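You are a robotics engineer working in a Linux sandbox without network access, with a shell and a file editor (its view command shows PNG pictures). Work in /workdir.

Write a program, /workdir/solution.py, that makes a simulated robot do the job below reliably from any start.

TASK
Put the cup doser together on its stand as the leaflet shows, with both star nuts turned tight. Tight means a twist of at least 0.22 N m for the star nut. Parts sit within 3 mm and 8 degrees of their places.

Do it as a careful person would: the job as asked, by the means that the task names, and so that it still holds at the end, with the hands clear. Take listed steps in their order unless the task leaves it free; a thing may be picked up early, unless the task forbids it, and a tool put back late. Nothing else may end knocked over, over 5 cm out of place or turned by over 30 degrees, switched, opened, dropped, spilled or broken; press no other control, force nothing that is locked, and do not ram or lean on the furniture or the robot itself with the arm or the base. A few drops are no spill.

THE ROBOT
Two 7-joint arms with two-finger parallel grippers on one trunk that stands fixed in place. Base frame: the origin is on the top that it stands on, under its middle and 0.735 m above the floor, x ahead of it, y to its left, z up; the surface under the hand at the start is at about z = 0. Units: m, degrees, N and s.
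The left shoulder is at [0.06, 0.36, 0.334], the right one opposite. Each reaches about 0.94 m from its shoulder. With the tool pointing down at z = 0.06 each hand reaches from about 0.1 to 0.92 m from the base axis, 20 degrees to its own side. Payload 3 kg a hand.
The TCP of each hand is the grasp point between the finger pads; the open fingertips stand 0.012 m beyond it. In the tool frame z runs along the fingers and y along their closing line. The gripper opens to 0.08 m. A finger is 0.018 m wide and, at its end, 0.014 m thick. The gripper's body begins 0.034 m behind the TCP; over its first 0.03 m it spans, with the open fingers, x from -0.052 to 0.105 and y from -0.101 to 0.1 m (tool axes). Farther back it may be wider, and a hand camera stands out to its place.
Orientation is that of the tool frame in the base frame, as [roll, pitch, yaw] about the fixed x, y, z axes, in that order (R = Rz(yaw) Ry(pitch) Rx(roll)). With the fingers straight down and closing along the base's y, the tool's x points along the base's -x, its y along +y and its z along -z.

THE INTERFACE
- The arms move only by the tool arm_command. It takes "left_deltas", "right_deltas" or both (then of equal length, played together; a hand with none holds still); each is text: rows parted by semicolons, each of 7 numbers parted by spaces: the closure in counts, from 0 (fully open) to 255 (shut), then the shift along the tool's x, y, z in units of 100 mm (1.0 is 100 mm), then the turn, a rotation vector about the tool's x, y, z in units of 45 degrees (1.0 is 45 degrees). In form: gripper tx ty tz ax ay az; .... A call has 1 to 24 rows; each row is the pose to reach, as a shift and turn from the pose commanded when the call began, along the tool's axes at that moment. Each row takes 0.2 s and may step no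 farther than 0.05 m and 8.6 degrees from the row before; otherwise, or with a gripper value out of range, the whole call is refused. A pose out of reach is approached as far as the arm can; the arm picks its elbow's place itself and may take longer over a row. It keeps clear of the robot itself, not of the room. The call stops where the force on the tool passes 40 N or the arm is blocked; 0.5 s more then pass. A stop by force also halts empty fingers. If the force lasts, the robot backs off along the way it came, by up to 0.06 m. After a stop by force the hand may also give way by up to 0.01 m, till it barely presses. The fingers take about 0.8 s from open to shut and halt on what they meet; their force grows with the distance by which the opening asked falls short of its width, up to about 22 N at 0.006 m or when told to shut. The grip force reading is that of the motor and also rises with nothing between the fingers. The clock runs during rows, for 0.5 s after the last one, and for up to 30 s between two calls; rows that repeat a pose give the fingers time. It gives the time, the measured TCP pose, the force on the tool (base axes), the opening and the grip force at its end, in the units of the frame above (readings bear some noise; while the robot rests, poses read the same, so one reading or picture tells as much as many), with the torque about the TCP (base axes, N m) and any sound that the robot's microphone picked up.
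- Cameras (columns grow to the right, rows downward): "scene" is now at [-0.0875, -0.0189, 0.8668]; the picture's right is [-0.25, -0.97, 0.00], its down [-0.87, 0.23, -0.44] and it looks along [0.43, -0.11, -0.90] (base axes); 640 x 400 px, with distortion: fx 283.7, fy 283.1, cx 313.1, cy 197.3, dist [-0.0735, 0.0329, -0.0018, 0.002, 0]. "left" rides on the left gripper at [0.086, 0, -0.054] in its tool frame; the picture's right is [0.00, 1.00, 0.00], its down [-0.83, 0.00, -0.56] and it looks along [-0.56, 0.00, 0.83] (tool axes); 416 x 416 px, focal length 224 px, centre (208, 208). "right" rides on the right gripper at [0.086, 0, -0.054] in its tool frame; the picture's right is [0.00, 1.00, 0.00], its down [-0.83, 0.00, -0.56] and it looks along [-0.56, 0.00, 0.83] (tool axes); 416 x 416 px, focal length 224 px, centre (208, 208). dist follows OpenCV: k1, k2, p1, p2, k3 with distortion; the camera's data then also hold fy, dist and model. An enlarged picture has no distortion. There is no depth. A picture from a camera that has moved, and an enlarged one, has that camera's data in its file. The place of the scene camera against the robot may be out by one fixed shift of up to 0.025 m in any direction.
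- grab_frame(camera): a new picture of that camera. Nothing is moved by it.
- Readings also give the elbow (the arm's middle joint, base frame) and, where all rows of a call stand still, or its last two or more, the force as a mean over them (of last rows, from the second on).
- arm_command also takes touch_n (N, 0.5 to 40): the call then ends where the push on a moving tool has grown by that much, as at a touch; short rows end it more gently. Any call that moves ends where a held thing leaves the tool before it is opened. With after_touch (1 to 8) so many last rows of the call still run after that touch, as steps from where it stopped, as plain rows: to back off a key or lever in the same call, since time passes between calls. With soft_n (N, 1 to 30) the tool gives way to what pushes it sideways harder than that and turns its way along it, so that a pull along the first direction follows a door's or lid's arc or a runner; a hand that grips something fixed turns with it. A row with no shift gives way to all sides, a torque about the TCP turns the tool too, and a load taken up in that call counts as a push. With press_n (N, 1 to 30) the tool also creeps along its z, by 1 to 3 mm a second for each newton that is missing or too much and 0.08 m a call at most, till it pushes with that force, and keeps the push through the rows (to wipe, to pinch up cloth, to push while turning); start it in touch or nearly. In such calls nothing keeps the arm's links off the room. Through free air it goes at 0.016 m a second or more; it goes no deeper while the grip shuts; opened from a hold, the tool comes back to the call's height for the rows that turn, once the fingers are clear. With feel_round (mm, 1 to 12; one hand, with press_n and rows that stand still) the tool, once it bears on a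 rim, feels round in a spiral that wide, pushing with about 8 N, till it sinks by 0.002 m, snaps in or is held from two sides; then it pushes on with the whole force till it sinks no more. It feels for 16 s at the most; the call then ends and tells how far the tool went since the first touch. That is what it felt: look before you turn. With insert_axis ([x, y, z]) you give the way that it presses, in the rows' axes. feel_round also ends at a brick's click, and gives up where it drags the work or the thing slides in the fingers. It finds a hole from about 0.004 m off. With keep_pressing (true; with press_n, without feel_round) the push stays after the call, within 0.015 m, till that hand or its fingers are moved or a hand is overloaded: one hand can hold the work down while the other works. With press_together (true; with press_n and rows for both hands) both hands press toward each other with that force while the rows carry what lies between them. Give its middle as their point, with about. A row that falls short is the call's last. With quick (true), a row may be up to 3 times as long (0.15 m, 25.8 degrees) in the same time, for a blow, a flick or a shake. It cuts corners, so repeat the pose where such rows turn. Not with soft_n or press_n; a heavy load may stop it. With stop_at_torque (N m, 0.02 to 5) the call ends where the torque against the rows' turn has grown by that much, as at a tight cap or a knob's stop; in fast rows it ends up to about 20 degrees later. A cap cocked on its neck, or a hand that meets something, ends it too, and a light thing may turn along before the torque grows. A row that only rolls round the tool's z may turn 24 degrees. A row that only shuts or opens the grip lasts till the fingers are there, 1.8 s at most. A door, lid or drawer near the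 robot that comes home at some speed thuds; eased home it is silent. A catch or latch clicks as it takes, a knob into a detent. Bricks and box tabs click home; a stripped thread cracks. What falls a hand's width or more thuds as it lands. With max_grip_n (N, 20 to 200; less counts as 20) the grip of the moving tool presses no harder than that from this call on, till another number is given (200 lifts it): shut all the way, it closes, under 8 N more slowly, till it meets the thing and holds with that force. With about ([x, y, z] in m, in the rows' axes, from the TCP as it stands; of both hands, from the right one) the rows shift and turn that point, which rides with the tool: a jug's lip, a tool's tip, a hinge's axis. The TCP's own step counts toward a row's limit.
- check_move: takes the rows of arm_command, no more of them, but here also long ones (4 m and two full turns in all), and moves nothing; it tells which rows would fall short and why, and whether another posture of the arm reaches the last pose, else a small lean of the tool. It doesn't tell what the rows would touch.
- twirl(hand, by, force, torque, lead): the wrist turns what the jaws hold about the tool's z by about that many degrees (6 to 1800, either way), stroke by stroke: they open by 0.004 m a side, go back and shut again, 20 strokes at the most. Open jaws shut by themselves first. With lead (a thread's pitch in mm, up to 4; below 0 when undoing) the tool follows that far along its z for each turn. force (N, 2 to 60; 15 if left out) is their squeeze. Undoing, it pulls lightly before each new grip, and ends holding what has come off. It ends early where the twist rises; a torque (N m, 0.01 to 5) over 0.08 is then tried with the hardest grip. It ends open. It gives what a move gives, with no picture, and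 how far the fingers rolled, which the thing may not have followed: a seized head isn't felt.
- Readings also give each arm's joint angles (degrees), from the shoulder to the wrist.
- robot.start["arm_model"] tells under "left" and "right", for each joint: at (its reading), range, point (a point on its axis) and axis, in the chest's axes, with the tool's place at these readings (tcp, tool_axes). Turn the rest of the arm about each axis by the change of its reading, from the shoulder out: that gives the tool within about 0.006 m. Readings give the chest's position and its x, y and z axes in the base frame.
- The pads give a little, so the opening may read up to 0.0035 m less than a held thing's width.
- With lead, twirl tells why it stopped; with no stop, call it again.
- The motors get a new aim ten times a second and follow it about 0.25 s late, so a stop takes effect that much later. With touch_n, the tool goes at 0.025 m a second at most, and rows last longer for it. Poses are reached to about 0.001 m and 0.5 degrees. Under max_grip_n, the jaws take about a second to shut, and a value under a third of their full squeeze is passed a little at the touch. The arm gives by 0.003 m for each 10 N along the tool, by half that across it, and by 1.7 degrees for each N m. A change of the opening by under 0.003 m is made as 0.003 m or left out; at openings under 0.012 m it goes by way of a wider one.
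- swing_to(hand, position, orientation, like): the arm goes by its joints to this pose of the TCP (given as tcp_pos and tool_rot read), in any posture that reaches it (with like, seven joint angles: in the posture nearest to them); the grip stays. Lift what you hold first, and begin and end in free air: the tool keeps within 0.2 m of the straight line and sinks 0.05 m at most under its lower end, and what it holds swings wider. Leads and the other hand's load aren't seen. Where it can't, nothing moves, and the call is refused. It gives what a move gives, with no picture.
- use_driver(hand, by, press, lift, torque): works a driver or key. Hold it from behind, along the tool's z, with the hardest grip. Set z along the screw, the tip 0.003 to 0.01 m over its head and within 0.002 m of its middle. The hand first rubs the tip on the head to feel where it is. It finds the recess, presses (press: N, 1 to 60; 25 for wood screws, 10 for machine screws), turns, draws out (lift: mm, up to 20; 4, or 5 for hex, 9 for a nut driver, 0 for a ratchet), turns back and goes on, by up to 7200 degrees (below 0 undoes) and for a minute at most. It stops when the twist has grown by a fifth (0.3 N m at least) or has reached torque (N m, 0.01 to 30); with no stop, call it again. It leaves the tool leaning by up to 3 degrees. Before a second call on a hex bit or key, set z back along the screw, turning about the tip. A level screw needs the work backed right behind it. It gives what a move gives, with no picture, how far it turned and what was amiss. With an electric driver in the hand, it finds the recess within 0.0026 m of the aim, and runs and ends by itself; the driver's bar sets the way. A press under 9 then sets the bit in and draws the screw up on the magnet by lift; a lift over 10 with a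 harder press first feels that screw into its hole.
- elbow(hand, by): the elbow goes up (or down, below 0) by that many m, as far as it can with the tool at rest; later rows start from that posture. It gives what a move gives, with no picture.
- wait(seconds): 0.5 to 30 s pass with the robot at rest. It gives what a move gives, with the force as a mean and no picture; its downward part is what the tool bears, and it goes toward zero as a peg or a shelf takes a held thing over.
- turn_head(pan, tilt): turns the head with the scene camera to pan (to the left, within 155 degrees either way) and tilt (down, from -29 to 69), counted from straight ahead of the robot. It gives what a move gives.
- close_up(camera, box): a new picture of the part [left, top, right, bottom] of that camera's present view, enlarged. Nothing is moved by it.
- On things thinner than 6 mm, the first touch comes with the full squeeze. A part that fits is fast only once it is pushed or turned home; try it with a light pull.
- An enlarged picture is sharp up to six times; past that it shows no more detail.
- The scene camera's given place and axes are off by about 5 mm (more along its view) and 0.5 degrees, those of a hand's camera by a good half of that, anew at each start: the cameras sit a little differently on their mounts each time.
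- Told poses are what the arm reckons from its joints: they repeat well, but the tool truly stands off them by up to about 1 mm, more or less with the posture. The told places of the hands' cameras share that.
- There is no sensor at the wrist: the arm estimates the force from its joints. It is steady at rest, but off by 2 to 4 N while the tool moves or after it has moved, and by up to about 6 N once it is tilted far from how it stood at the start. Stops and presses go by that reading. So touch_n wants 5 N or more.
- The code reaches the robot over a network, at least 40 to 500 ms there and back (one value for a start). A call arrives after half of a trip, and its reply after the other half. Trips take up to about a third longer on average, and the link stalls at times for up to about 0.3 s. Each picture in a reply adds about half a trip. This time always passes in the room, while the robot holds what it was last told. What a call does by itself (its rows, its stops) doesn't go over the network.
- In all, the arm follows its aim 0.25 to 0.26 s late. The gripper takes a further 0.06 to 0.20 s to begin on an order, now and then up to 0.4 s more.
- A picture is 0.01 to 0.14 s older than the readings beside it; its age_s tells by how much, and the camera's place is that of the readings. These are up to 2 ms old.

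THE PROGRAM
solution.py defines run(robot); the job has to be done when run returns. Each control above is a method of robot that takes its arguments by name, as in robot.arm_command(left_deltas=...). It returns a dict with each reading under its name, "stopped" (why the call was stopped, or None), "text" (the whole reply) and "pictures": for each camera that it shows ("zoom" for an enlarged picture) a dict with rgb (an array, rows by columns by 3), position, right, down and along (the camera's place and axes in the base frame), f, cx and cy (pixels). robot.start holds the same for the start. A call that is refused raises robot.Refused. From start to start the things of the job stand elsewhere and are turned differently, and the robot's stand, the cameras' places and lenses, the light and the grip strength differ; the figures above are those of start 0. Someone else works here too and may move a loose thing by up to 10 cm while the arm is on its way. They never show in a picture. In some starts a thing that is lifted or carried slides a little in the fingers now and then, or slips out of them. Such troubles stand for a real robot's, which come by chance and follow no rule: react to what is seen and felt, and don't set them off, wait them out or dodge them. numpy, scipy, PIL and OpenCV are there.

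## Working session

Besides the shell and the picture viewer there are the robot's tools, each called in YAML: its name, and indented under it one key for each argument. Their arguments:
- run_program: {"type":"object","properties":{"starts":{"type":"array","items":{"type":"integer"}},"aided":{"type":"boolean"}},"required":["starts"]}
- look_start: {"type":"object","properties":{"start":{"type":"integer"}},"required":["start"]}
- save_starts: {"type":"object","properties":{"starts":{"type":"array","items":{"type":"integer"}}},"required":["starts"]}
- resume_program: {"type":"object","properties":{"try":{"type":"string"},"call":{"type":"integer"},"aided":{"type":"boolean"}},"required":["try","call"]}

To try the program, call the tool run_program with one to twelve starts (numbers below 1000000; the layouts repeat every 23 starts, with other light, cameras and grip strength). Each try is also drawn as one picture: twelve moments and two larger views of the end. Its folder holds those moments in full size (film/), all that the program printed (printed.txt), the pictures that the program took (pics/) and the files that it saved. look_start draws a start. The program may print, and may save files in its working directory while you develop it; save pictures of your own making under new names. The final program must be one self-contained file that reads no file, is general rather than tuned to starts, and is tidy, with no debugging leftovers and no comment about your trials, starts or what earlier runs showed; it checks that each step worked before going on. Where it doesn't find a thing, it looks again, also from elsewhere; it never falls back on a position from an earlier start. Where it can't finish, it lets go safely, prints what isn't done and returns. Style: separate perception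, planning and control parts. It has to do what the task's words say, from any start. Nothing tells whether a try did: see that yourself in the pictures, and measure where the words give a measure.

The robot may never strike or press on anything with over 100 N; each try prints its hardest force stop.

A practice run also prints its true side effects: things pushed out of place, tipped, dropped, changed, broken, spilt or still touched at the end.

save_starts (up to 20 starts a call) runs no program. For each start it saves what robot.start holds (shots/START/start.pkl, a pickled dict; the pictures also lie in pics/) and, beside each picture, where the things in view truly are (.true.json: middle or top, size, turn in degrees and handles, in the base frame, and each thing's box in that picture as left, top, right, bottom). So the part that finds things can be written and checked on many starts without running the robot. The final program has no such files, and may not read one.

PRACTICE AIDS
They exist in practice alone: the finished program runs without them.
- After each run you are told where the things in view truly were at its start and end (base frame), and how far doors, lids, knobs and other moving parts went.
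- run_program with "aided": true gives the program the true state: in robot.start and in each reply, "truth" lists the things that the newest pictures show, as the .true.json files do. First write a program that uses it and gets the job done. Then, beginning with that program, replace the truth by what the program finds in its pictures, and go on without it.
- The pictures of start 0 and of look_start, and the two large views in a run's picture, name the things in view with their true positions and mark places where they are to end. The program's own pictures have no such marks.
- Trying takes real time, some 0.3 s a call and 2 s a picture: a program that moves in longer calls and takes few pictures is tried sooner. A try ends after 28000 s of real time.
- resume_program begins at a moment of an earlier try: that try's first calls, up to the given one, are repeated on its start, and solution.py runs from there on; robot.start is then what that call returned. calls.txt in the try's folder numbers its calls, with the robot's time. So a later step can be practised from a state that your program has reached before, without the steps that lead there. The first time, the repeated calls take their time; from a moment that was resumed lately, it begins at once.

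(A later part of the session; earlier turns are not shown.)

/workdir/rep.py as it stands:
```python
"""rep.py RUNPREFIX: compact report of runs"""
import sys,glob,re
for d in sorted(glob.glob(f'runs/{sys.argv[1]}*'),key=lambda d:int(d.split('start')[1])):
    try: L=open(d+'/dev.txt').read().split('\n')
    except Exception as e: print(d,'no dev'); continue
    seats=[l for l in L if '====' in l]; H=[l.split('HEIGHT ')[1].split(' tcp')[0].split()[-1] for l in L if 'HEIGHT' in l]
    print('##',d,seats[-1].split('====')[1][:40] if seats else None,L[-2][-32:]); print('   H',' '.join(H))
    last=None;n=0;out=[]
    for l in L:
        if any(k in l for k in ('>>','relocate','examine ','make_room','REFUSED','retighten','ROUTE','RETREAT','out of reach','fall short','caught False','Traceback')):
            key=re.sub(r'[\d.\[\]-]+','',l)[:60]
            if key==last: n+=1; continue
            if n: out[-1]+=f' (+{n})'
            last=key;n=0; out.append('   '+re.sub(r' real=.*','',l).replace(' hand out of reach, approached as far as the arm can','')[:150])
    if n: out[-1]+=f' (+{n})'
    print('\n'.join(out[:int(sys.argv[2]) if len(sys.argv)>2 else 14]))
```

run_program:
  starts: [329,330,332,333,334,335,336,337,338,339,340,341]

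```text
start 329: the program ran to its end; ended at 2061 s after 986 calls; force stops 0; side effects: none; picture: runs/039_start329/film.png
truly, at the start (base frame, m): thrust ring middle [0.229, 0.107, 0.005], turned 63.0 degrees; cup disc middle [0.376, 0.368, 0.013], turned -87.0 degrees; dose spacer middle [0.254, -0.163, 0.007], turned -19.0 degrees; liner disc middle [0.404, -0.168, 0.013], turned -91.0 degrees; dosing cup middle [0.178, -0.002, 0.019], turned 168.0 degrees; cup liner middle [0.14, -0.085, 0.02], turned 37.0 degrees; dosing cup middle [0.363, 0.55, 0.019], turned 47.0 degrees; cup liner middle [0.156, -0.252, 0.02], turned 86.0 degrees; dosing cup middle [0.292, 0.572, 0.019], turned 90.0 degrees; cup liner middle [0.213, -0.244, 0.02], turned -174.0 degrees; dosing cup middle [0.704, 0.37, 0.019], turned 36.0 degrees; cup liner middle [0.422, -0.405, 0.02], turned 91.0 degrees; dosing cup middle [0.514, 0.595, 0.019], turned -163.0 degrees; cup liner middle [0.323, -0.304, 0.02], turned 137.0 degrees; dosing cup middle [0.202, 0.413, 0.019], turned -10.0 degrees; cup liner middle [0.483, -0.35, 0.02], turned -2.0 degrees
truly, at the end (base frame, m): cup disc middle [0.39, 0.11, 0.039], turned -90.0 degrees; liner disc middle [0.39, 0.11, 0.079], turned -90.0 degrees; dosing cup middle [0.39, 0.056, 0.037], turned 152.0 degrees; cup liner middle [0.391, 0.055, 0.062], turned 36.0 degrees; dosing cup middle [0.39, 0.165, 0.037], turned -176.0 degrees; cup liner middle [0.343, 0.083, 0.062], turned 129.0 degrees; dosing cup middle [0.343, 0.137, 0.037], turned -89.0 degrees; cup liner middle [0.343, 0.137, 0.062], turned 136.0 degrees; dosing cup middle [0.438, 0.083, 0.037], turned 78.0 degrees; cup liner middle [0.438, 0.138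, 0.062], turned 119.0 degrees; dosing cup middle [0.438, 0.138, 0.037], turned -90.0 degrees; cup liner middle [0.39, 0.165, 0.062], turned -29.0 degrees; dosing cup middle [0.343, 0.083, 0.037], turned -93.0 degrees; cup liner middle [0.438, 0.083, 0.062], turned -30.0 degrees; post sleeve middle [0.39, -0.003, 0.048], turned -83.0 degrees; leaf scraper middle [0.391, 0.029, 0.093], turned -92.0 degrees
[391] >> Trying again: the dosing cup slipped out of the fingers.
[439] >> Trying again: the dosing cup slipped out of the fingers.
[980] >> The cup doser is assembled. 3 [986] END real 2662 cpu 383

start 330: the program ran to its end; ended at 1795 s after 820 calls; force stops 0; side effects: none; picture: runs/039_start330/film.png
truly, at the start (base frame, m): thrust ring middle [0.197, -0.015, 0.005], turned -102.0 degrees; cup disc middle [0.427, 0.187, 0.013], turned -55.0 degrees; dose spacer middle [0.324, -0.519, 0.007], turned 55.0 degrees; liner disc middle [0.393, -0.39, 0.013], turned -87.0 degrees; dosing cup middle [0.128, -0.026, 0.019], turned -72.0 degrees; cup liner middle [0.272, -0.339, 0.02], turned 39.0 degrees; dosing cup middle [0.216, -0.113, 0.019], turned 24.0 degrees; dosing cup middle [0.292, 0.347, 0.019], turned 155.0 degrees; cup liner middle [0.333, -0.251, 0.02], turned 175.0 degrees; dosing cup middle [0.106, 0.069, 0.019], turned 88.0 degrees; cup liner middle [0.594, -0.514, 0.02], turned 72.0 degrees; dosing cup middle [0.49, 0.418, 0.019], turned 13.0 degrees; cup liner middle [0.472, -0.512, 0.02], turned -131.0 degrees; dosing cup middle [0.368, 0.409, 0.019], turned -130.0 degrees; cup liner middle [0.473, -0.634, 0.02], turned -45.0 degrees; post sleeve middle [0.656, -0.376, 0.036], turned 76.0 degrees
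truly, at the end (base frame, m): cup disc middle [0.39, -0.09, 0.039], turned -90.0 degrees; liner disc middle [0.39, -0.09, 0.079], turned -30.0 degrees; dosing cup middle [0.343, -0.063, 0.037], turned -25.0 degrees; cup liner middle [0.343, -0.062, 0.062], turned 157.0 degrees; cup liner middle [0.343, -0.117, 0.062], turned 68.0 degrees; dosing cup middle [0.343, -0.117, 0.037], turned -67.0 degrees; cup liner middle [0.391, -0.036, 0.062], turned 173.0 degrees; cup liner middle [0.438, -0.117, 0.062], turned 21.0 degrees; dosing cup middle [0.437, -0.118, 0.037], turned 43.0 degrees; cup liner middle [0.39, -0.145, 0.062], turned -83.0 degrees; dosing cup middle [0.39, -0.035, 0.037], turned 16.0 degrees; cup liner middle [0.438, -0.062, 0.062], turned 13.0 degrees; post sleeve middle [0.39, -0.201, 0.048], turned 102.0 degrees; leaf scraper middle [0.39, -0.171, 0.093], turned -91.0 degrees; star nut middle [0.39, -0.202, 0.114], turned 160.0 degrees; star nut middle [0.39, -0.09, 0.103], turned -70.0 degrees
[48] >> Trying again: the left hand got views of the stand that do not agree.
[812] >> The cup doser is assembled. 2 [820] END real 1975 cpu 138

start 332: the program ran to its end; ended at 2176 s after 1035 calls; force stops 0; side effects: none; picture: runs/039_start332/film.png
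truly, at the start (base frame, m): thrust ring middle [0.233, -0.059, 0.005], turned -9.0 degrees; cup disc middle [0.429, 0.09, 0.013], turned -97.0 degrees; dose spacer middle [0.105, -0.145, 0.007], turned 164.0 degrees; liner disc middle [0.396, -0.438, 0.013], turned -6.0 degrees; dosing cup middle [0.272, 0.102, 0.019], turned -9.0 degrees; cup liner middle [0.319, -0.756, 0.02], turned -71.0 degrees; dosing cup middle [0.085, -0.01, 0.019], turned 28.0 degrees; cup liner middle [0.203, -0.326, 0.02], turned 30.0 degrees; dosing cup middle [0.39, 0.33, 0.019], turned 172.0 degrees; dosing cup middle [0.491, 0.249, 0.019], turned -120.0 degrees; dosing cup middle [0.278, 0.008, 0.019], turned -125.0 degrees; dosing cup middle [0.58, 0.128, 0.019], turned -12.0 degrees; cup liner middle [0.564, -0.548, 0.02], turned -111.0 degrees; post sleeve middle [0.386, -0.614, 0.036], turned -177.0 degrees; leaf scraper middle [0.533, -0.255, 0.01], turned -61.0 degrees; star nut middle [0.232, -0.246, 0.011], turned -172.0 degrees
truly, at the end (base frame, m): cup disc middle [0.39, -0.19, 0.039], turned -90.0 degrees; liner disc middle [0.39, -0.19, 0.079], turned 30.0 degrees; cup liner middle [0.438, -0.218, 0.062], turned -57.0 degrees; dosing cup middle [0.343, -0.218, 0.037], turned 167.0 degrees; cup liner middle [0.438, -0.163, 0.062], turned 109.0 degrees; dosing cup middle [0.342, -0.163, 0.037], turned 39.0 degrees; cup liner middle [0.343, -0.218, 0.062], turned -74.0 degrees; dosing cup middle [0.39, -0.136, 0.037], turned 59.0 degrees; cup liner middle [0.39, -0.135, 0.062], turned 175.0 degrees; dosing cup middle [0.391, -0.245, 0.037], turned -171.0 degrees; cup liner middle [0.342, -0.163, 0.062], turned -127.0 degrees; dosing cup middle [0.438, -0.218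, 0.037], turned -105.0 degrees; cup liner middle [0.391, -0.245, 0.062], turned -83.0 degrees; post sleeve middle [0.39, -0.301, 0.048], turned -132.0 degrees; leaf scraper middle [0.39, -0.271, 0.093], turned -90.0 degrees; star nut middle [0.39, -0.302, 0.114], turned -53.0 degrees
[356] >> Trying again: the dosing cup slipped out of the fingers.
[470] >> Trying again: the dosing cup slipped out of the fingers.
[844] >> Trying again: the cup liner slipped out of the fingers.
[1027] >> The cup doser is assembled. 4 [1035] END real 2756 cpu 415

start 333: the program ran to its end; ended at 1757 s after 815 calls; force stops 0; side effects: none; picture: runs/039_start333/film.png
truly, at the start (base frame, m): thrust ring middle [0.258, -0.002, 0.005], turned -142.0 degrees; cup disc middle [0.406, 0.085, 0.013], turned -83.0 degrees; dose spacer middle [0.238, -0.339, 0.007], turned -76.0 degrees; liner disc middle [0.375, -0.524, 0.013], turned -12.0 degrees; dosing cup middle [0.353, 0.301, 0.019], turned 72.0 degrees; dosing cup middle [0.166, -0.198, 0.019], turned -118.0 degrees; cup liner middle [0.477, -0.71, 0.02], turned 173.0 degrees; dosing cup middle [0.275, 0.194, 0.019], turned -115.0 degrees; cup liner middle [0.661, -0.596, 0.02], turned 10.0 degrees; dosing cup middle [0.27, 0.077, 0.019], turned 115.0 degrees; cup liner middle [0.577, -0.552, 0.02], turned -29.0 degrees; dosing cup middle [0.176, 0.217, 0.019], turned -127.0 degrees; dosing cup middle [0.461, -0.066, 0.019], turned -4.0 degrees; cup liner middle [0.593, -0.429, 0.02], turned -139.0 degrees; post sleeve middle [0.525, -0.224, 0.036], turned 52.0 degrees; leaf scraper middle [0.588, 0.21, 0.01], turned -55.0 degrees
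truly, at the end (base frame, m): cup disc middle [0.39, -0.19, 0.039], turned -90.0 degrees; liner disc middle [0.39, -0.19, 0.079], turned 30.0 degrees; dosing cup middle [0.343, -0.162, 0.037], turned 147.0 degrees; cup liner middle [0.343, -0.218, 0.062], turned -90.0 degrees; dosing cup middle [0.438, -0.217, 0.037], turned 1.0 degrees; cup liner middle [0.391, -0.135, 0.062], turned -67.0 degrees; cup liner middle [0.439, -0.162, 0.062], turned 54.0 degrees; cup liner middle [0.438, -0.217, 0.062], turned -75.0 degrees; cup liner middle [0.343, -0.162, 0.062], turned -90.0 degrees; dosing cup middle [0.39, -0.245, 0.037], turned -153.0 degrees; cup liner middle [0.391, -0.244, 0.062], turned -94.0 degrees; post sleeve middle [0.39, -0.303, 0.048], turned -23.0 degrees; leaf scraper middle [0.391, -0.271, 0.093], turned -92.0 degrees; star nut middle [0.39, -0.19, 0.103], turned -47.0 degrees; star nut middle [0.39, -0.302, 0.114], turned -16.0 degrees
[806] >> The cup doser is assembled. 1 [815] END real 1884 cpu 127

start 334: the program ran to its end; ended at 1940 s after 823 calls; force stops 0; side effects: none; picture: runs/039_start334/film.png
truly, at the start (base frame, m): cup disc middle [0.431, 0.432, 0.013], turned -86.0 degrees; dose spacer middle [0.089, -0.017, 0.007], turned 102.0 degrees; liner disc middle [0.424, -0.084, 0.013], turned 149.0 degrees; dosing cup middle [0.227, 0.237, 0.019], turned 55.0 degrees; cup liner middle [0.219, 0.065, 0.02], turned 129.0 degrees; dosing cup middle [0.477, 0.602, 0.019], turned 170.0 degrees; cup liner middle [0.229, 0.131, 0.02], turned 26.0 degrees; dosing cup middle [0.567, 0.56, 0.019], turned -151.0 degrees; cup liner middle [0.344, -0.318, 0.02], turned 135.0 degrees; dosing cup middle [0.276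, 0.496, 0.019], turned 14.0 degrees; cup liner middle [0.406, -0.287, 0.02], turned 71.0 degrees; dosing cup middle [0.645, 0.558, 0.019], turned -108.0 degrees; cup liner middle [0.273, -0.233, 0.02], turned 41.0 degrees; dosing cup middle [0.279, 0.572, 0.019], turned -36.0 degrees; cup liner middle [0.281, -0.159, 0.02], turned 3.0 degrees; post sleeve middle [0.527, 0.247, 0.036], turned -146.0 degrees
truly, at the end (base frame, m): cup disc middle [0.39, 0.21, 0.039], turned -150.0 degrees; liner disc middle [0.39, 0.21, 0.079], turned 150.0 degrees; cup liner middle [0.391, 0.265, 0.062], turned 107.0 degrees; dosing cup middle [0.438, 0.238, 0.037], turned -108.0 degrees; cup liner middle [0.343, 0.238, 0.062], turned 102.0 degrees; dosing cup middle [0.39, 0.155, 0.037], turned -66.0 degrees; cup liner middle [0.343, 0.183, 0.062], turned -80.0 degrees; dosing cup middle [0.343, 0.183, 0.037], turned 29.0 degrees; cup liner middle [0.439, 0.238, 0.062], turned 73.0 degrees; dosing cup middle [0.437, 0.183, 0.037], turned -75.0 degrees; cup liner middle [0.437, 0.182, 0.062], turned 132.0 degrees; dosing cup middle [0.39, 0.265, 0.037], turned 101.0 degrees; cup liner middle [0.39, 0.155, 0.062], turned -33.0 degrees; post sleeve middle [0.391, 0.098, 0.048], turned -177.0 degrees; leaf scraper middle [0.39, 0.13, 0.093], turned -91.0 degrees; star nut middle [0.39, 0.21, 0.103], turned 147.0 degrees
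[817] >> The cup doser is assembled. 1 [823] END real 2097 cpu 148

start 335: the program ran to its end; ended at 2416 s after 1079 calls; force stops 0; side effects: none; picture: runs/039_start335/film.png
truly, at the start (base frame, m): thrust ring middle [0.184, 0.125, 0.005], turned -143.0 degrees; cup disc middle [0.409, 0.125, 0.013], turned -170.0 degrees; dose spacer middle [0.525, -0.277, 0.007], turned 140.0 degrees; liner disc middle [0.349, -0.444, 0.013], turned -86.0 degrees; dosing cup middle [0.416, 0.369, 0.019], turned 133.0 degrees; cup liner middle [0.452, -0.289, 0.02], turned 42.0 degrees; cup liner middle [0.436, -0.569, 0.02], turned 74.0 degrees; dosing cup middle [0.454, 0.26, 0.019], turned -40.0 degrees; cup liner middle [0.346, -0.314, 0.02], turned -29.0 degrees; dosing cup middle [0.562, 0.191, 0.019], turned -138.0 degrees; cup liner middle [0.269, -0.305, 0.02], turned 166.0 degrees; dosing cup middle [0.312, 0.27, 0.019], turned 116.0 degrees; cup liner middle [0.309, -0.64, 0.02], turned -105.0 degrees; dosing cup middle [0.669, 0.229, 0.019], turned 171.0 degrees; cup liner middle [0.626, -0.4, 0.02], turned 113.0 degrees; post sleeve middle [0.537, 0.009, 0.036], turned 110.0 degrees
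truly, at the end (base frame, m): cup disc middle [0.39, -0.09, 0.039], turned 150.0 degrees; liner disc middle [0.39, -0.09, 0.079], turned -29.0 degrees; dosing cup middle [0.39, -0.035, 0.037], turned 169.0 degrees; cup liner middle [0.39, -0.145, 0.062], turned 9.0 degrees; dosing cup middle [0.342, -0.062, 0.037], turned 53.0 degrees; cup liner middle [0.437, -0.117, 0.062], turned -150.0 degrees; dosing cup middle [0.438, -0.117, 0.037], turned -153.0 degrees; cup liner middle [0.389, -0.035, 0.062], turned 17.0 degrees; dosing cup middle [0.39, -0.145, 0.037], turned -172.0 degrees; cup liner middle [0.342, -0.063, 0.062], turned -114.0 degrees; cup liner middle [0.437, -0.062, 0.062], turned -39.0 degrees; dosing cup middle [0.342, -0.118, 0.037], turned -111.0 degrees; cup liner middle [0.343, -0.118, 0.062], turned 96.0 degrees; post sleeve middle [0.39, -0.203, 0.048], turned 37.0 degrees; leaf scraper middle [0.391, -0.171, 0.093], turned -92.0 degrees; star nut middle [0.39, -0.09, 0.103], turned 141.0 degrees
[456] >> Trying again: the dosing cup slipped out of the fingers.
[641] >> Trying again: the liner disc is no longer where it was.
[722] >> Trying again: the cup liner slipped out of the fingers.
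[1071] >> The cup doser is assembled. 7 [1079] END real 2999 cpu 520

start 336: the program ran to its end; ended at 2020 s after 857 calls; force stops 0; side effects: none; picture: runs/039_start336/film.png
truly, at the start (base frame, m): thrust ring middle [0.171, 0.087, 0.005], turned -146.0 degrees; cup disc middle [0.472, 0.025, 0.013], turned -89.0 degrees; liner disc middle [0.451, -0.448, 0.013], turned -147.0 degrees; dosing cup middle [0.205, -0.146, 0.019], turned 15.0 degrees; cup liner middle [0.296, -0.539, 0.02], turned -23.0 degrees; dosing cup middle [0.349, 0.194, 0.019], turned 176.0 degrees; cup liner middle [0.231, -0.361, 0.02], turned 4.0 degrees; dosing cup middle [0.061, 0.132, 0.019], turned 10.0 degrees; cup liner middle [0.374, -0.648, 0.02], turned -49.0 degrees; dosing cup middle [0.289, 0.038, 0.019], turned -48.0 degrees; cup liner middle [0.221, -0.431, 0.02], turned 92.0 degrees; dosing cup middle [0.564, 0.249, 0.019], turned -136.0 degrees; dosing cup middle [0.415, 0.322, 0.019], turned -112.0 degrees; cup liner middle [0.541, -0.684, 0.02], turned 92.0 degrees; post sleeve middle [0.532, -0.237, 0.036], turned -34.0 degrees; leaf scraper middle [0.539, -0.135, 0.01], turned -82.0 degrees
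truly, at the end (base frame, m): cup disc middle [0.39, -0.19, 0.039], turned -150.0 degrees; liner disc middle [0.39, -0.19, 0.079], turned -90.0 degrees; dosing cup middle [0.342, -0.162, 0.037], turned -45.0 degrees; cup liner middle [0.438, -0.163, 0.062], turned -112.0 degrees; cup liner middle [0.39, -0.135, 0.062], turned 126.0 degrees; dosing cup middle [0.343, -0.217, 0.037], turned -48.0 degrees; cup liner middle [0.391, -0.245, 0.062], turned 13.0 degrees; dosing cup middle [0.391, -0.245, 0.037], turned -37.0 degrees; cup liner middle [0.343, -0.217, 0.062], turned 105.0 degrees; dosing cup middle [0.39, -0.135, 0.037], turned -107.0 degrees; cup liner middle [0.343, -0.163, 0.062], turned -167.0 degrees; dosing cup middle [0.438, -0.162, 0.037], turned -158.0 degrees; cup liner middle [0.438, -0.217, 0.062], turned 85.0 degrees; post sleeve middle [0.39, -0.302, 0.048], turned -67.0 degrees; leaf scraper middle [0.39, -0.271, 0.093], turned -90.0 degrees; star nut middle [0.39, -0.19, 0.103], turned -107.0 degrees
[201] >> Trying again: the dosing cup is no longer where it was.
[852] >> The cup doser is assembled. 2 [856] END real 2092 cpu 156

start 337: the program ran to its end; ended at 2998 s after 1409 calls; force stops 0; side effects: none; picture: runs/039_start337/film.png
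truly, at the start (base frame, m): thrust ring middle [0.172, 0.108, 0.005], turned -14.0 degrees; cup disc middle [0.385, 0.256, 0.013], turned -63.0 degrees; dose spacer middle [0.083, -0.219, 0.007], turned -109.0 degrees; liner disc middle [0.409, -0.251, 0.013], turned -94.0 degrees; dosing cup middle [0.419, 0.408, 0.019], turned 154.0 degrees; cup liner middle [0.263, 0.092, 0.02], turned 73.0 degrees; dosing cup middle [0.223, 0.338, 0.019], turned -81.0 degrees; dosing cup middle [0.535, 0.382, 0.019], turned -1.0 degrees; dosing cup middle [0.599, 0.279, 0.019], turned -43.0 degrees; cup liner middle [0.533, -0.438, 0.02], turned 105.0 degrees; dosing cup middle [0.106, -0.001, 0.019], turned 39.0 degrees; cup liner middle [0.192, -0.363, 0.02], turned 100.0 degrees; cup liner middle [0.243, -0.296, 0.02], turned -162.0 degrees; post sleeve middle [0.591, -0.299, 0.036], turned -68.0 degrees; leaf scraper middle [0.534, 0.115, 0.01], turned -91.0 degrees; star nut middle [0.072, 0.168, 0.011], turned 106.0 degrees
truly, at the end (base frame, m): cup disc middle [0.39, 0.01, 0.039], turned -90.0 degrees; liner disc middle [0.39, 0.01, 0.079], turned -89.0 degrees; dosing cup middle [0.438, 0.038, 0.037], turned -87.0 degrees; cup liner middle [0.391, -0.045, 0.062], turned 43.0 degrees; cup liner middle [0.39, 0.065, 0.062], turned 69.0 degrees; dosing cup middle [0.391, -0.045, 0.037], turned 163.0 degrees; cup liner middle [0.343, 0.037, 0.062], turned -15.0 degrees; dosing cup middle [0.438, -0.017, 0.037], turned 19.0 degrees; cup liner middle [0.438, -0.017, 0.062], turned 91.0 degrees; dosing cup middle [0.342, 0.037, 0.037], turned 160.0 degrees; cup liner middle [0.343, -0.018, 0.062], turned 55.0 degrees; dosing cup middle [0.342, -0.017, 0.037], turned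 172.0 degrees; cup liner middle [0.438, 0.038, 0.062], turned -139.0 degrees; post sleeve middle [0.39, -0.102, 0.048], turned -33.0 degrees; leaf scraper middle [0.39, -0.071, 0.093], turned -91.0 degrees; star nut middle [0.39, -0.102, 0.114], turned 125.0 degrees
[824] >> Trying again: the left hand cannot go in that way.
[833] >> Trying again: the dose spacer has to be gripped anew.
[1071] >> Trying again: the cup liner slipped out of the fingers.
[1403] >> The cup doser is assembled. 6 [1408] END real 3467 cpu 619

start 338: the program ran to its end; ended at 1446 s after 705 calls; force stops 0; side effects: none; picture: runs/039_start338/film.png
truly, at the start (base frame, m): thrust ring middle [0.21, 0.207, 0.005], turned 25.0 degrees; cup disc middle [0.411, 0.204, 0.013], turned -86.0 degrees; dose spacer middle [0.239, -0.291, 0.007], turned -16.0 degrees; liner disc middle [0.413, -0.353, 0.013], turned 80.0 degrees; dosing cup middle [0.095, 0.077, 0.019], turned -147.0 degrees; cup liner middle [0.426, -0.602, 0.02], turned 113.0 degrees; dosing cup middle [0.234, 0.12, 0.019], turned 120.0 degrees; cup liner middle [0.409, -0.197, 0.02], turned 17.0 degrees; dosing cup middle [0.57, 0.318, 0.019], turned 63.0 degrees; cup liner middle [0.549, -0.376, 0.02], turned -141.0 degrees; dosing cup middle [0.349, 0.342, 0.019], turned -177.0 degrees; cup liner middle [0.495, -0.191, 0.02], turned 130.0 degrees; dosing cup middle [0.491, 0.42, 0.019], turned 140.0 degrees; cup liner middle [0.404, -0.499, 0.02], turned -44.0 degrees; dosing cup middle [0.498, 0.059, 0.019], turned -143.0 degrees; cup liner middle [0.282, -0.369, 0.02], turned 178.0 degrees
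truly, at the end (base frame, m): cup disc middle [0.39, -0.04, 0.039], turned -150.0 degrees; liner disc middle [0.39, -0.04, 0.079], turned 89.0 degrees; cup liner middle [0.439, -0.013, 0.062], turned 172.0 degrees; cup liner middle [0.343, -0.012, 0.062], turned -176.0 degrees; dosing cup middle [0.343, -0.012, 0.037], turned -73.0 degrees; cup liner middle [0.438, -0.068, 0.062], turned -167.0 degrees; cup liner middle [0.39, -0.095, 0.062], turned 72.0 degrees; dosing cup middle [0.343, -0.068, 0.037], turned 48.0 degrees; cup liner middle [0.391, 0.014, 0.062], turned 19.0 degrees; dosing cup middle [0.438, -0.067, 0.037], turned -171.0 degrees; cup liner middle [0.343, -0.067, 0.062], turned 39.0 degrees; post sleeve middle [0.391, -0.152, 0.048], turned 62.0 degrees; leaf scraper middle [0.391, -0.12, 0.093], turned -92.0 degrees; star nut middle [0.39, -0.04, 0.103], turned 29.0 degrees; star nut middle [0.39, -0.152, 0.114], turned -45.0 degrees; tasting cup middle [0.13, 0.865, 0.017], turned -90.0 degrees
[697] >> The cup doser is assembled. 1 [705] END real 1634 cpu 116

start 339: the program ran to its end; ended at 1689 s after 852 calls; force stops 0; side effects: none; picture: runs/039_start339/film.png
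truly, at the start (base frame, m): thrust ring middle [0.11, 0.203, 0.005], turned 19.0 degrees; cup disc middle [0.422, 0.291, 0.013], turned -86.0 degrees; dose spacer middle [0.065, -0.182, 0.007], turned 95.0 degrees; liner disc middle [0.407, -0.275, 0.013], turned -99.0 degrees; dosing cup middle [0.592, 0.33, 0.019], turned -3.0 degrees; dosing cup middle [0.198, 0.318, 0.019], turned -149.0 degrees; cup liner middle [0.196, -0.387, 0.02], turned 74.0 degrees; dosing cup middle [0.286, 0.503, 0.019], turned -142.0 degrees; cup liner middle [0.243, -0.184, 0.02], turned 134.0 degrees; dosing cup middle [0.627, 0.444, 0.019], turned -63.0 degrees; cup liner middle [0.135, -0.15, 0.02], turned 160.0 degrees; dosing cup middle [0.112, 0.112, 0.019], turned -48.0 degrees; cup liner middle [0.56, -0.311, 0.02], turned 154.0 degrees; dosing cup middle [0.437, 0.426, 0.019], turned 115.0 degrees; cup liner middle [0.363, -0.421, 0.02], turned 51.0 degrees; post sleeve middle [0.464, -0.399, 0.036], turned -105.0 degrees
truly, at the end (base frame, m): cup disc middle [0.39, 0.01, 0.039], turned -91.0 degrees; liner disc middle [0.39, 0.01, 0.079], turned -91.0 degrees; dosing cup middle [0.438, -0.018, 0.037], turned 38.0 degrees; cup liner middle [0.439, 0.037, 0.062], turned 28.0 degrees; dosing cup middle [0.342, -0.017, 0.037], turned 163.0 degrees; cup liner middle [0.342, -0.017, 0.062], turned 175.0 degrees; dosing cup middle [0.343, 0.038, 0.037], turned -3.0 degrees; cup liner middle [0.342, 0.038, 0.062], turned -131.0 degrees; dosing cup middle [0.439, 0.037, 0.037], turned 28.0 degrees; cup liner middle [0.389, -0.045, 0.062], turned -169.0 degrees; cup liner middle [0.437, -0.018, 0.062], turned 122.0 degrees; dosing cup middle [0.392, 0.065, 0.037], turned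 -95.0 degrees; cup liner middle [0.392, 0.065, 0.062], turned 93.0 degrees; post sleeve middle [0.39, -0.101, 0.048], turned -74.0 degrees; leaf scraper middle [0.39, -0.071, 0.093], turned -90.0 degrees; star nut middle [0.39, 0.01, 0.103], turned 27.0 degrees
[479] >> Trying again: the cup liner is no longer where it was.
[845] >> The cup doser is assembled. 2 [852] END real 1889 cpu 152

start 340: the program ran to its end; ended at 2360 s after 1235 calls; force stops 0; side effects: none; picture: runs/039_start340/film.png
truly, at the start (base frame, m): thrust ring middle [0.162, 0.209, 0.005], turned 65.0 degrees; cup disc middle [0.402, 0.279, 0.013], turned -87.0 degrees; dose spacer middle [0.22, -0.014, 0.007], turned 91.0 degrees; liner disc middle [0.585, -0.312, 0.013], turned 67.0 degrees; dosing cup middle [0.124, -0.056, 0.019], turned 11.0 degrees; cup liner middle [0.222, -0.239, 0.02], turned 92.0 degrees; dosing cup middle [0.11, 0.061, 0.019], turned 116.0 degrees; cup liner middle [0.335, -0.284, 0.02], turned -30.0 degrees; dosing cup middle [0.307, 0.495, 0.019], turned -140.0 degrees; cup liner middle [0.258, -0.387, 0.02], turned 50.0 degrees; dosing cup middle [0.637, 0.426, 0.019], turned 5.0 degrees; cup liner middle [0.425, -0.358, 0.02], turned -110.0 degrees; dosing cup middle [0.27, 0.164, 0.019], turned -6.0 degrees; cup liner middle [0.077, -0.166, 0.02], turned -42.0 degrees; dosing cup middle [0.566, 0.278, 0.019], turned 97.0 degrees; cup liner middle [0.352, -0.483, 0.02], turned -137.0 degrees
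truly, at the end (base frame, m): cup disc middle [0.39, 0.01, 0.039], turned -90.0 degrees; liner disc middle [0.39, 0.01, 0.079], turned 90.0 degrees; cup liner middle [0.343, 0.037, 0.062], turned -178.0 degrees; dosing cup middle [0.438, -0.018, 0.037], turned -62.0 degrees; cup liner middle [0.437, -0.018, 0.062], turned -90.0 degrees; dosing cup middle [0.343, 0.038, 0.037], turned 11.0 degrees; cup liner middle [0.343, -0.018, 0.062], turned 98.0 degrees; dosing cup middle [0.344, -0.018, 0.037], turned 103.0 degrees; cup liner middle [0.39, -0.046, 0.062], turned -64.0 degrees; dosing cup middle [0.391, -0.045, 0.037], turned -68.0 degrees; cup liner middle [0.438, 0.037, 0.062], turned -29.0 degrees; dosing cup middle [0.438, 0.038, 0.037], turned 52.0 degrees; cup liner middle [0.391, 0.065, 0.062], turned -60.0 degrees; post sleeve middle [0.39, -0.101, 0.048], turned -89.0 degrees; leaf scraper middle [0.39, -0.07, 0.093], turned -91.0 degrees; star nut middle [0.39, -0.102, 0.114], turned -65.0 degrees
[256] >> Trying again: the post sleeve slipped out of the fingers.
[459] >> Trying again: the dosing cup slipped out of the fingers.
[520] >> Trying again: the dosing cup slipped out of the fingers.
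[1228] >> The cup doser is assembled. 6 [1235] END real 3272 cpu 821

start 341: the program ran to its end; ended at 1859 s after 821 calls; force stops 0; side effects: none; picture: runs/039_start341/film.png
truly, at the start (base frame, m): thrust ring middle [0.101, -0.01, 0.005], turned 16.0 degrees; cup disc middle [0.438, 0.044, 0.013], turned -97.0 degrees; dose spacer middle [0.455, -0.697, 0.007], turned 57.0 degrees; liner disc middle [0.349, -0.543, 0.013], turned -1.0 degrees; dosing cup middle [0.272, 0.109, 0.019], turned -146.0 degrees; cup liner middle [0.196, -0.314, 0.02], turned 159.0 degrees; dosing cup middle [0.189, 0.128, 0.019], turned -67.0 degrees; cup liner middle [0.503, -0.322, 0.02], turned -142.0 degrees; dosing cup middle [0.467, 0.289, 0.019], turned -116.0 degrees; dosing cup middle [0.638, 0.133, 0.019], turned 124.0 degrees; cup liner middle [0.536, -0.571, 0.02], turned 80.0 degrees; dosing cup middle [0.306, 0.222, 0.019], turned -131.0 degrees; cup liner middle [0.642, -0.51, 0.02], turned 133.0 degrees; dosing cup middle [0.474, 0.21, 0.019], turned -109.0 degrees; cup liner middle [0.498, -0.465, 0.02], turned -50.0 degrees; post sleeve middle [0.234, -0.395, 0.036], turned -16.0 degrees
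truly, at the end (base frame, m): cup disc middle [0.39, -0.19, 0.039], turned -150.0 degrees; liner disc middle [0.39, -0.19, 0.079], turned 30.0 degrees; dosing cup middle [0.39, -0.246, 0.037], turned -137.0 degrees; cup liner middle [0.343, -0.162, 0.062], turned -96.0 degrees; cup liner middle [0.438, -0.219, 0.062], turned 96.0 degrees; dosing cup middle [0.343, -0.217, 0.037], turned -177.0 degrees; cup liner middle [0.342, -0.217, 0.062], turned -47.0 degrees; dosing cup middle [0.439, -0.163, 0.037], turned 124.0 degrees; cup liner middle [0.39, -0.136, 0.062], turned 174.0 degrees; dosing cup middle [0.343, -0.162, 0.037], turned -55.0 degrees; cup liner middle [0.439, -0.163, 0.062], turned 162.0 degrees; dosing cup middle [0.438, -0.218, 0.037], turned 145.0 degrees; cup liner middle [0.39, -0.246, 0.062], turned -19.0 degrees; post sleeve middle [0.39, -0.301, 0.048], turned 12.0 degrees; leaf scraper middle [0.391, -0.271, 0.093], turned -91.0 degrees; star nut middle [0.39, -0.19, 0.103], turned 47.0 degrees
[812] >> The cup doser is assembled. 1 [821] END real 1969 cpu 148
```

```bash
cd /workdir; grep -h calibrated runs/039*/dev.txt | sed 's/.*misfit//' | tr '\n' ' '; echo; grep -E "calibrat|Trying" runs/039_start330/dev.txt | cut -c1-190; python3 rep.py 039 20 | cut -c1-170
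```

```text
 0.15  0.12  0.11  0.83  0.12  0.12  0.09  0.10  0.06  0.12  0.15  0.10  0.12  0.09  0.16  0.14  0.16  0.11  0.11  0.10  0.09  0.07  0.09  0.09  0.10 
[20]   locate p1 calibrate stand sup 0.78 shown 1.00 d [14.71 10.47  1.27] r [-0.   -0.32 -0.63]
[20]   fit p1 calibrate stand sup 0.77 shown 1.00 d [0. 0. 0.] r [ 0.   -0.01  0.  ]
[22]   locate p2 calibrate stand sup 0.71 shown 1.00 d [-7.69  3.26  1.95] r [ 0.27 -0.2   0.09]
[22]   fit p2 calibrate stand sup 0.71 shown 1.00 d [ 0.    0.01 -0.  ] r [ 0.01 -0.01  0.  ]
[24]   locate p3 calibrate stand sup 0.73 shown 1.00 d [-3.38 -7.51  1.  ] r [ 0.05 -0.04 -0.04]
[24]   fit p3 calibrate stand sup 0.73 shown 1.00 d [ 0.  0. -0.] r [-0. -0.  0.]
[24] calibrated [-2.2601 -4.3311 -1.8778] [0.2103 0.0269 0.031 ] [ 0.3904 -0.0902  0.    ] -90.20470742942574 misfit 0.11
[44]   locate p4 calibrate stand sup 0.68 shown 1.00 d [6.76 0.85 7.56] r [-0.2   0.08  0.12]
[44]   fit p4 calibrate stand sup 0.71 shown 1.00 d [0.22 0.03 0.14] r [ 0.01 -0.03 -0.08]
[46]   locate p5 calibrate stand sup 0.51 shown 0.83 d [-6.86  5.2   7.68] r [ 1.26 -0.55 -0.05]
[46]   fit p5 calibrate stand sup 0.52 shown 0.83 d [0.02 0.17 0.37] r [ 0.12 -0.13  0.04]
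[48]   locate p6 calibrate stand sup 0.75 shown 1.00 d [-6.97 -5.83  7.87] r [ 0.39 -0.33 -0.09]
[48]   fit p6 calibrate stand sup 0.75 shown 1.00 d [-0.    0.    0.01] r [ 0.01 -0.01  0.01]
[48] calibrated [ 1.7312 -0.438   9.258 ] [-0.4348 -0.3035 -0.2393] [ 0.3905 -0.0901  0.    ] -90.17629071990633 misfit 0.83
[48] >> Trying again: the left hand got views of the stand that do not agree.
[54]   locate p7 calibrate stand sup 0.46 shown 0.97 d [ 6.4  -2.64  6.68] r [0.56 1.3  0.45]
[54]   fit p7 calibrate stand sup 0.70 shown 0.97 d [-0.01 -0.05  1.  ] r [-0.69 -0.98 -0.52]
[56]   locate p8 calibrate stand sup 0.64 shown 0.86 d [-2.76  9.79  7.11] r [-0.18 -0.4   0.15]
[56]   fit p8 calibrate stand sup 0.64 shown 0.86 d [0.01 0.   0.01] r [ 0.   -0.01  0.  ]
[58]   locate p9 calibrate stand sup 0.76 shown 0.98 d [-9.75 -3.08  7.87] r [ 0.24 -0.42 -0.05]
[58]   fit p9 calibrate stand sup 0.76 shown 0.98 d [0.   0.   0.01] r [ 0.   -0.01  0.  ]
[58] calibrated [ 1.4878  2.1604 10.5418] [ 0.1471 -0.2323 -0.2695] [ 0.3905 -0.0895  0.    ] -90.10418488396185 misfit 0.12
## runs/039_start329  19 star nut t=1812.4 real=2474 cpu=378 [986] END real 2662 cpu 383
   H 3.2 3.5 -1.1 -0.6 -2.7 -0.4 -1.8 -1.2 -0.7 -1.0 0.5 0.4 -0.3 -1.0 0.1 0.8 0.7 -0.8 1.1 0.6 1.0
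   [123] examine star nut [0.243, 0.001] t=234.8
   [344] relocate dosing cup [0.201, 0.413] t=613.4
   [391] >> Trying again: the dosing cup slipped out of the fingers.
   [407] examine dosing cup [0.243, 0.271] t=720.3
   [417] relocate dosing cup [0.243, 0.27] lean 180 t=753.5
   [439] >> Trying again: the dosing cup slipped out of the fingers.
   [456] examine dosing cup [0.115, 0.003] lean 95 t=838.3
   [464] relocate dosing cup [0.106, -0.007] lean 95 t=884.2 (+1)
   [758] relocate cup liner [0.212, -0.244] t=1382.7 (+1)
   [980] >> The cup doser is assembled.
## runs/039_start330  19 star nut t=1574.7 real=1813 cpu=134 [820] END real 1975 cpu 138
   H 2.0 -0.6 0.1 -1.2 -1.0 -2.2 -2.7 -1.0 -0.8 0.1 0.4 1.9 -1.0 0.4 1.7 -1.8 -0.2 0.9 0.6 1.1
   [48] >> Trying again: the left hand got views of the stand that do not agree.
   [291] relocate dosing cup [0.292, 0.346] t=559.9
   [584] relocate cup liner [0.272, -0.34] t=1066.2 (+1)
   [812] >> The cup doser is assembled.
## runs/039_start332  19 star nut t=1937.8 real=2591 cpu=412 [1035] END real 2756 cpu 415
   H 1.4 0.9 -0.4 -2.2 -1.5 -1.6 -3.4 -1.4 -2.9 -0.1 0.7 0.4 -0.3 0.1 0.3 -0.5 0.3 1.4 0.3 0.7
   [98] relocate scraper [0.533, -0.255] t=211.0
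   [139] relocate cup liner [0.203, -0.327] t=284.0
   [356] >> Trying again: the dosing cup slipped out of the fingers.
   [372] examine dosing cup [0.486, 0.25] t=670.4
   [437] relocate dosing cup [0.084, -0.008] t=798.7
   [470] >> Trying again: the dosing cup slipped out of the fingers.
   [488] examine dosing cup [0.275, -0.04] lean 95 t=881.0
   [497] relocate dosing cup [0.275, -0.04] lean 95 t=929.6
   [717] relocate cup liner [0.189, -0.532] t=1301.4 (+2)
   [844] >> Trying again: the cup liner slipped out of the fingers.
   [864] examine cup liner [0.127, -0.537] t=1581.3
   [868] relocate cup liner [0.128, -0.539] t=1584.4
   [1027] >> The cup doser is assembled.
## runs/039_start333  19 star nut t=1530.2 real=1713 cpu=122 [815] END real 1884 cpu 127
   H 3.2 3.3 -0.8 -0.2 -1.9 -0.7 -0.5 -2.2 -1.4 -1.6 -1.2 1.0 -1.6 -0.5 -0.6 -1.3 -0.6 0.5 1.4 0.2 1.6
   [399] relocate dose spacer [0.237, -0.341] t=731.9
   [647] relocate cup liner [0.192, -0.464] t=1158.7
   [806] >> The cup doser is assembled.
## runs/039_start334  19 star nut t=1675.7 real=1898 cpu=145 [823] END real 2097 cpu 148
   H 0.3 -0.9 -0.3 -2.1 -0.6 -1.9 -1.9 -2.2 -2.1 -0.9 0.5 -0.8 -1.4 -0.1 0.6 -1.0 -2.1 0.8 0.2 1.2
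   [76] relocate star nut [0.205, 0.354] t=182.9
   [346] relocate dosing cup [0.276, 0.494] t=690.9
   [410] relocate dose spacer [0.088, -0.015] t=813.3
   [691] relocate scraper [0.667, 0.452] t=1362.7
   [817] >> The cup doser is assembled.
## runs/039_start335  19 star nut t=2185.6 real=2846 cpu=516 [1079] END real 2999 cpu 520
   H 3.3 3.7 -0.4 -0.0 -1.2 -1.5 -0.3 -2.1 -1.7 -2.8 -0.7 0.8 -0.5 -0.9 -0.4 1.2 -2.3 1.2 1.8 0.3 1.2
   [64] relocate scraper [0.528, -0.14] t=157.8
   [78] >> Trying again: the scraper slipped out of the fingers.
   [95] examine scraper [0.508, -0.183] t=200.8
   [103] relocate star nut [0.176, -0.257] t=222.2
   [139] relocate scraper [0.505, -0.18] t=294.1
   [363] >> Trying again: the dosing cup slipped out of the fingers.
   [376] examine dosing cup [0.639, 0.119] lean 95 t=725.7
   [395] >> Trying again: the dosing cup slipped out of the fingers.
   [408] examine dosing cup [0.438, 0.101] t=810.4
   [445] relocate dosing cup [0.225, 0.423] t=895.3
   [456] >> Trying again: the dosing cup slipped out of the fingers.
   [472] examine dosing cup [0.314, 0.414] lean 95 t=938.3
   [482] relocate dosing cup [0.313, 0.412] lean 95 t=989.9 (+1)
   [641] >> Trying again: the liner disc is no longer where it was.
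   [722] >> Trying again: the cup liner slipped out of the fingers.
   [737] examine cup liner [0.556, -0.382] lean 81 t=1439.6
   [844] relocate cup liner [0.268, -0.306] t=1660.2
   [900] relocate cup liner [0.557, -0.381] lean 81 t=1765.0
   [1071] >> The cup doser is assembled.
## runs/039_start336  19 star nut t=1727.9 real=1866 cpu=149 [856] END real 2092 cpu 156
   H 1.9 -0.5 -0.3 -2.3 -1.6 -0.8 -2.8 -2.1 -2.3 -0.6 0.8 1.0 -0.5 -0.9 0.1 0.3 -0.5 1.6 0.5 1.2
   [72] relocate scraper [0.54, -0.134] t=173.8
   [201] >> Trying again: the dosing cup is no longer where it was.
   [215] examine dosing cup [0.292, 0.25] t=442.5
   [349] REFUSED swing_to was refused: it found no way there; nothing moved {'hand': 'right', 'position': array([0.059, 0.133, 0.116]), 'like': array([ 4
   [525] relocate cup liner [0.23, -0.359] t=1050.5 (+2)
   [739] relocate star nut [0.207, -0.288] t=1478.5 (+1)
   [852] >> The cup doser is assembled.
## runs/039_start337  19 star nut t=2730.8 real=3267 cpu=615 [1408] END real 3467 cpu 619
   H 1.2 1.7 -0.3 -2.6 -1.3 -1.8 -2.3 -1.9 -1.9 -1.3 0.5 0.6 -0.4 0.7 0.7 -0.9 -0.6 0.9 0.3 1.9
   [80] relocate scraper [0.536, 0.114] t=188.7
   [100] relocate dosing cup [0.105, 0.0] t=229.6
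   [116] >> Trying again: the dosing cup slipped out of the fingers.
   [134] examine star nut [0.189, -0.08] t=275.4
   [141] examine dosing cup [0.343, -0.274] lean 95 t=301.7 (+5)
   [231] examine dosing cup [0.167, 0.399] t=517.2
   [401] >> Trying again: the dosing cup slipped out of the fingers.
   [418] examine dosing cup [0.421, 0.405] t=823.6
   [430] examine dosing cup [0.422, -0.196] lean 95 t=852.3 (+5)
   [555] examine dosing cup [0.166, 0.399] t=1107.7
   [577] examine dosing cup [0.172, -0.041] lean 95 t=1157.0
   [619] relocate dosing cup [0.221, 0.341] t=1244.0
   [679] relocate dosing cup [0.172, -0.041] lean 95 t=1357.6
   [755] relocate dosing cup [0.167, 0.401] t=1503.3
   [803] relocate dose spacer [0.081, -0.217] t=1598.2
   [823]   extra {'left hand would fall short': "row 3 (row 3: the arm would meet the robot's body; short by 0.005 m and 0.0 degrees; another posture of 
   [823] REFUSED swing_to was refused: it found no way there; nothing moved {'hand': 'left', 'position': array([0.207, 0.011, 0.107]), 'like': array([143
   [824]   extra {'left hand would fall short': "row 3 (row 3: the arm would meet the robot's body; short by 0.005 m and 0.0 degrees; another posture of 
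   [824] >> Trying again: the left hand cannot go in that way.
   [833] >> Trying again: the dose spacer has to be gripped anew.
## runs/039_start338  19 star nut t=1227.8 real=1484 cpu=112 [705] END real 1634 cpu 116
   H 0.8 1.0 -0.2 -2.0 -0.8 -1.8 -1.4 -2.3 -2.0 0.1 0.5 -0.7 0.5 0.2 -1.0 -0.2 -1.0 1.5 0.4 1.1
   [292] relocate dose spacer [0.238, -0.291] t=505.8
   [536] relocate cup liner [0.281, -0.37] t=876.2
   [697] >> The cup doser is assembled.
## runs/039_start339  19 star nut t=1449.1 real=1713 cpu=147 [852] END real 1889 cpu 152
   H 1.3 0.6 -0.5 -1.5 -1.8 -1.6 -1.9 -2.2 -1.3 -0.7 0.3 -0.2 -0.6 0.3 -0.3 -0.2 -0.9 0.5 0.1 0.8
   [71] relocate scraper [0.502, 0.147] t=159.9
   [291] relocate dosing cup [0.285, 0.502] t=487.7 (+1)
   [479] >> Trying again: the cup liner is no longer where it was.
   [650] relocate cup liner [0.195, -0.388] t=1050.5
   [845] >> The cup doser is assembled.
## runs/039_start340  19 star nut t=2137.8 real=3101 cpu=815 [1235] END real 3272 cpu 821
   H 2.1 1.3 -0.7 -2.6 -0.8 -2.8 -2.0 -1.8 -3.7 -0.8 0.4 -0.4 -1.6 0.3 -0.0 1.3 1.0 0.9 0.2 1.4
   [88] relocate scraper [0.528, 0.123] t=194.2
   [99] >> Trying again: the scraper slipped out of the fingers.
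   [114] examine scraper [0.542, 0.116] t=231.8
   [120] relocate scraper [0.542, 0.117] lean 180 t=244.4
   [160] >> Trying again: the post sleeve slipped out of the fingers.
   [174] examine post sleeve [0.251, -0.126] lean 90 t=353.3
   [182] relocate post sleeve [0.252, -0.126] lean 90 t=396.2 (+1)
   [256] >> Trying again: the post sleeve slipped out of the fingers.
   [271] examine post sleeve [0.277, 0.117] lean 90 t=529.6
   [277] relocate post sleeve [0.276, 0.116] lean 90 t=569.6
   [459] >> Trying again: the dosing cup slipped out of the fingers.
   [472] examine dosing cup [0.488, 0.21] lean 95 t=861.9
   [520] >> Trying again: the dosing cup slipped out of the fingers.
   [536] examine dosing cup [0.303, -0.503] lean 95 t=979.6 (+2)
   [599] examine dosing cup [0.126, -0.056] t=1092.7
   [634] relocate dosing cup [0.307, 0.495] t=1138.0
   [714] relocate dosing cup [0.486, 0.211] lean 95 t=1251.5
   [1030] examine star nut [0.204, -0.155] t=1726.9
   [1039] relocate cup liner [0.256, -0.387] t=1747.3
   [1108] relocate scraper [0.477, 0.354] lean 90 t=1850.0
## runs/039_start341  19 star nut t=1624.5 real=1795 cpu=145 [821] END real 1969 cpu 148
   H 2.1 1.8 -0.3 -2.2 -0.9 -2.5 -1.6 -1.2 -3.1 -0.6 0.5 -1.1 -0.5 -0.6 -0.9 -1.0 0.7 1.5 0.4 1.9
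   [95] relocate cup liner [0.197, -0.314] t=216.3
   [117] relocate post sleeve [0.235, -0.397] t=256.9
   [177] relocate thrust ring [0.1, -0.01] t=370.2
   [635] relocate cup liner [0.107, -0.481] t=1210.3
   [812] >> The cup doser is assembled.
```

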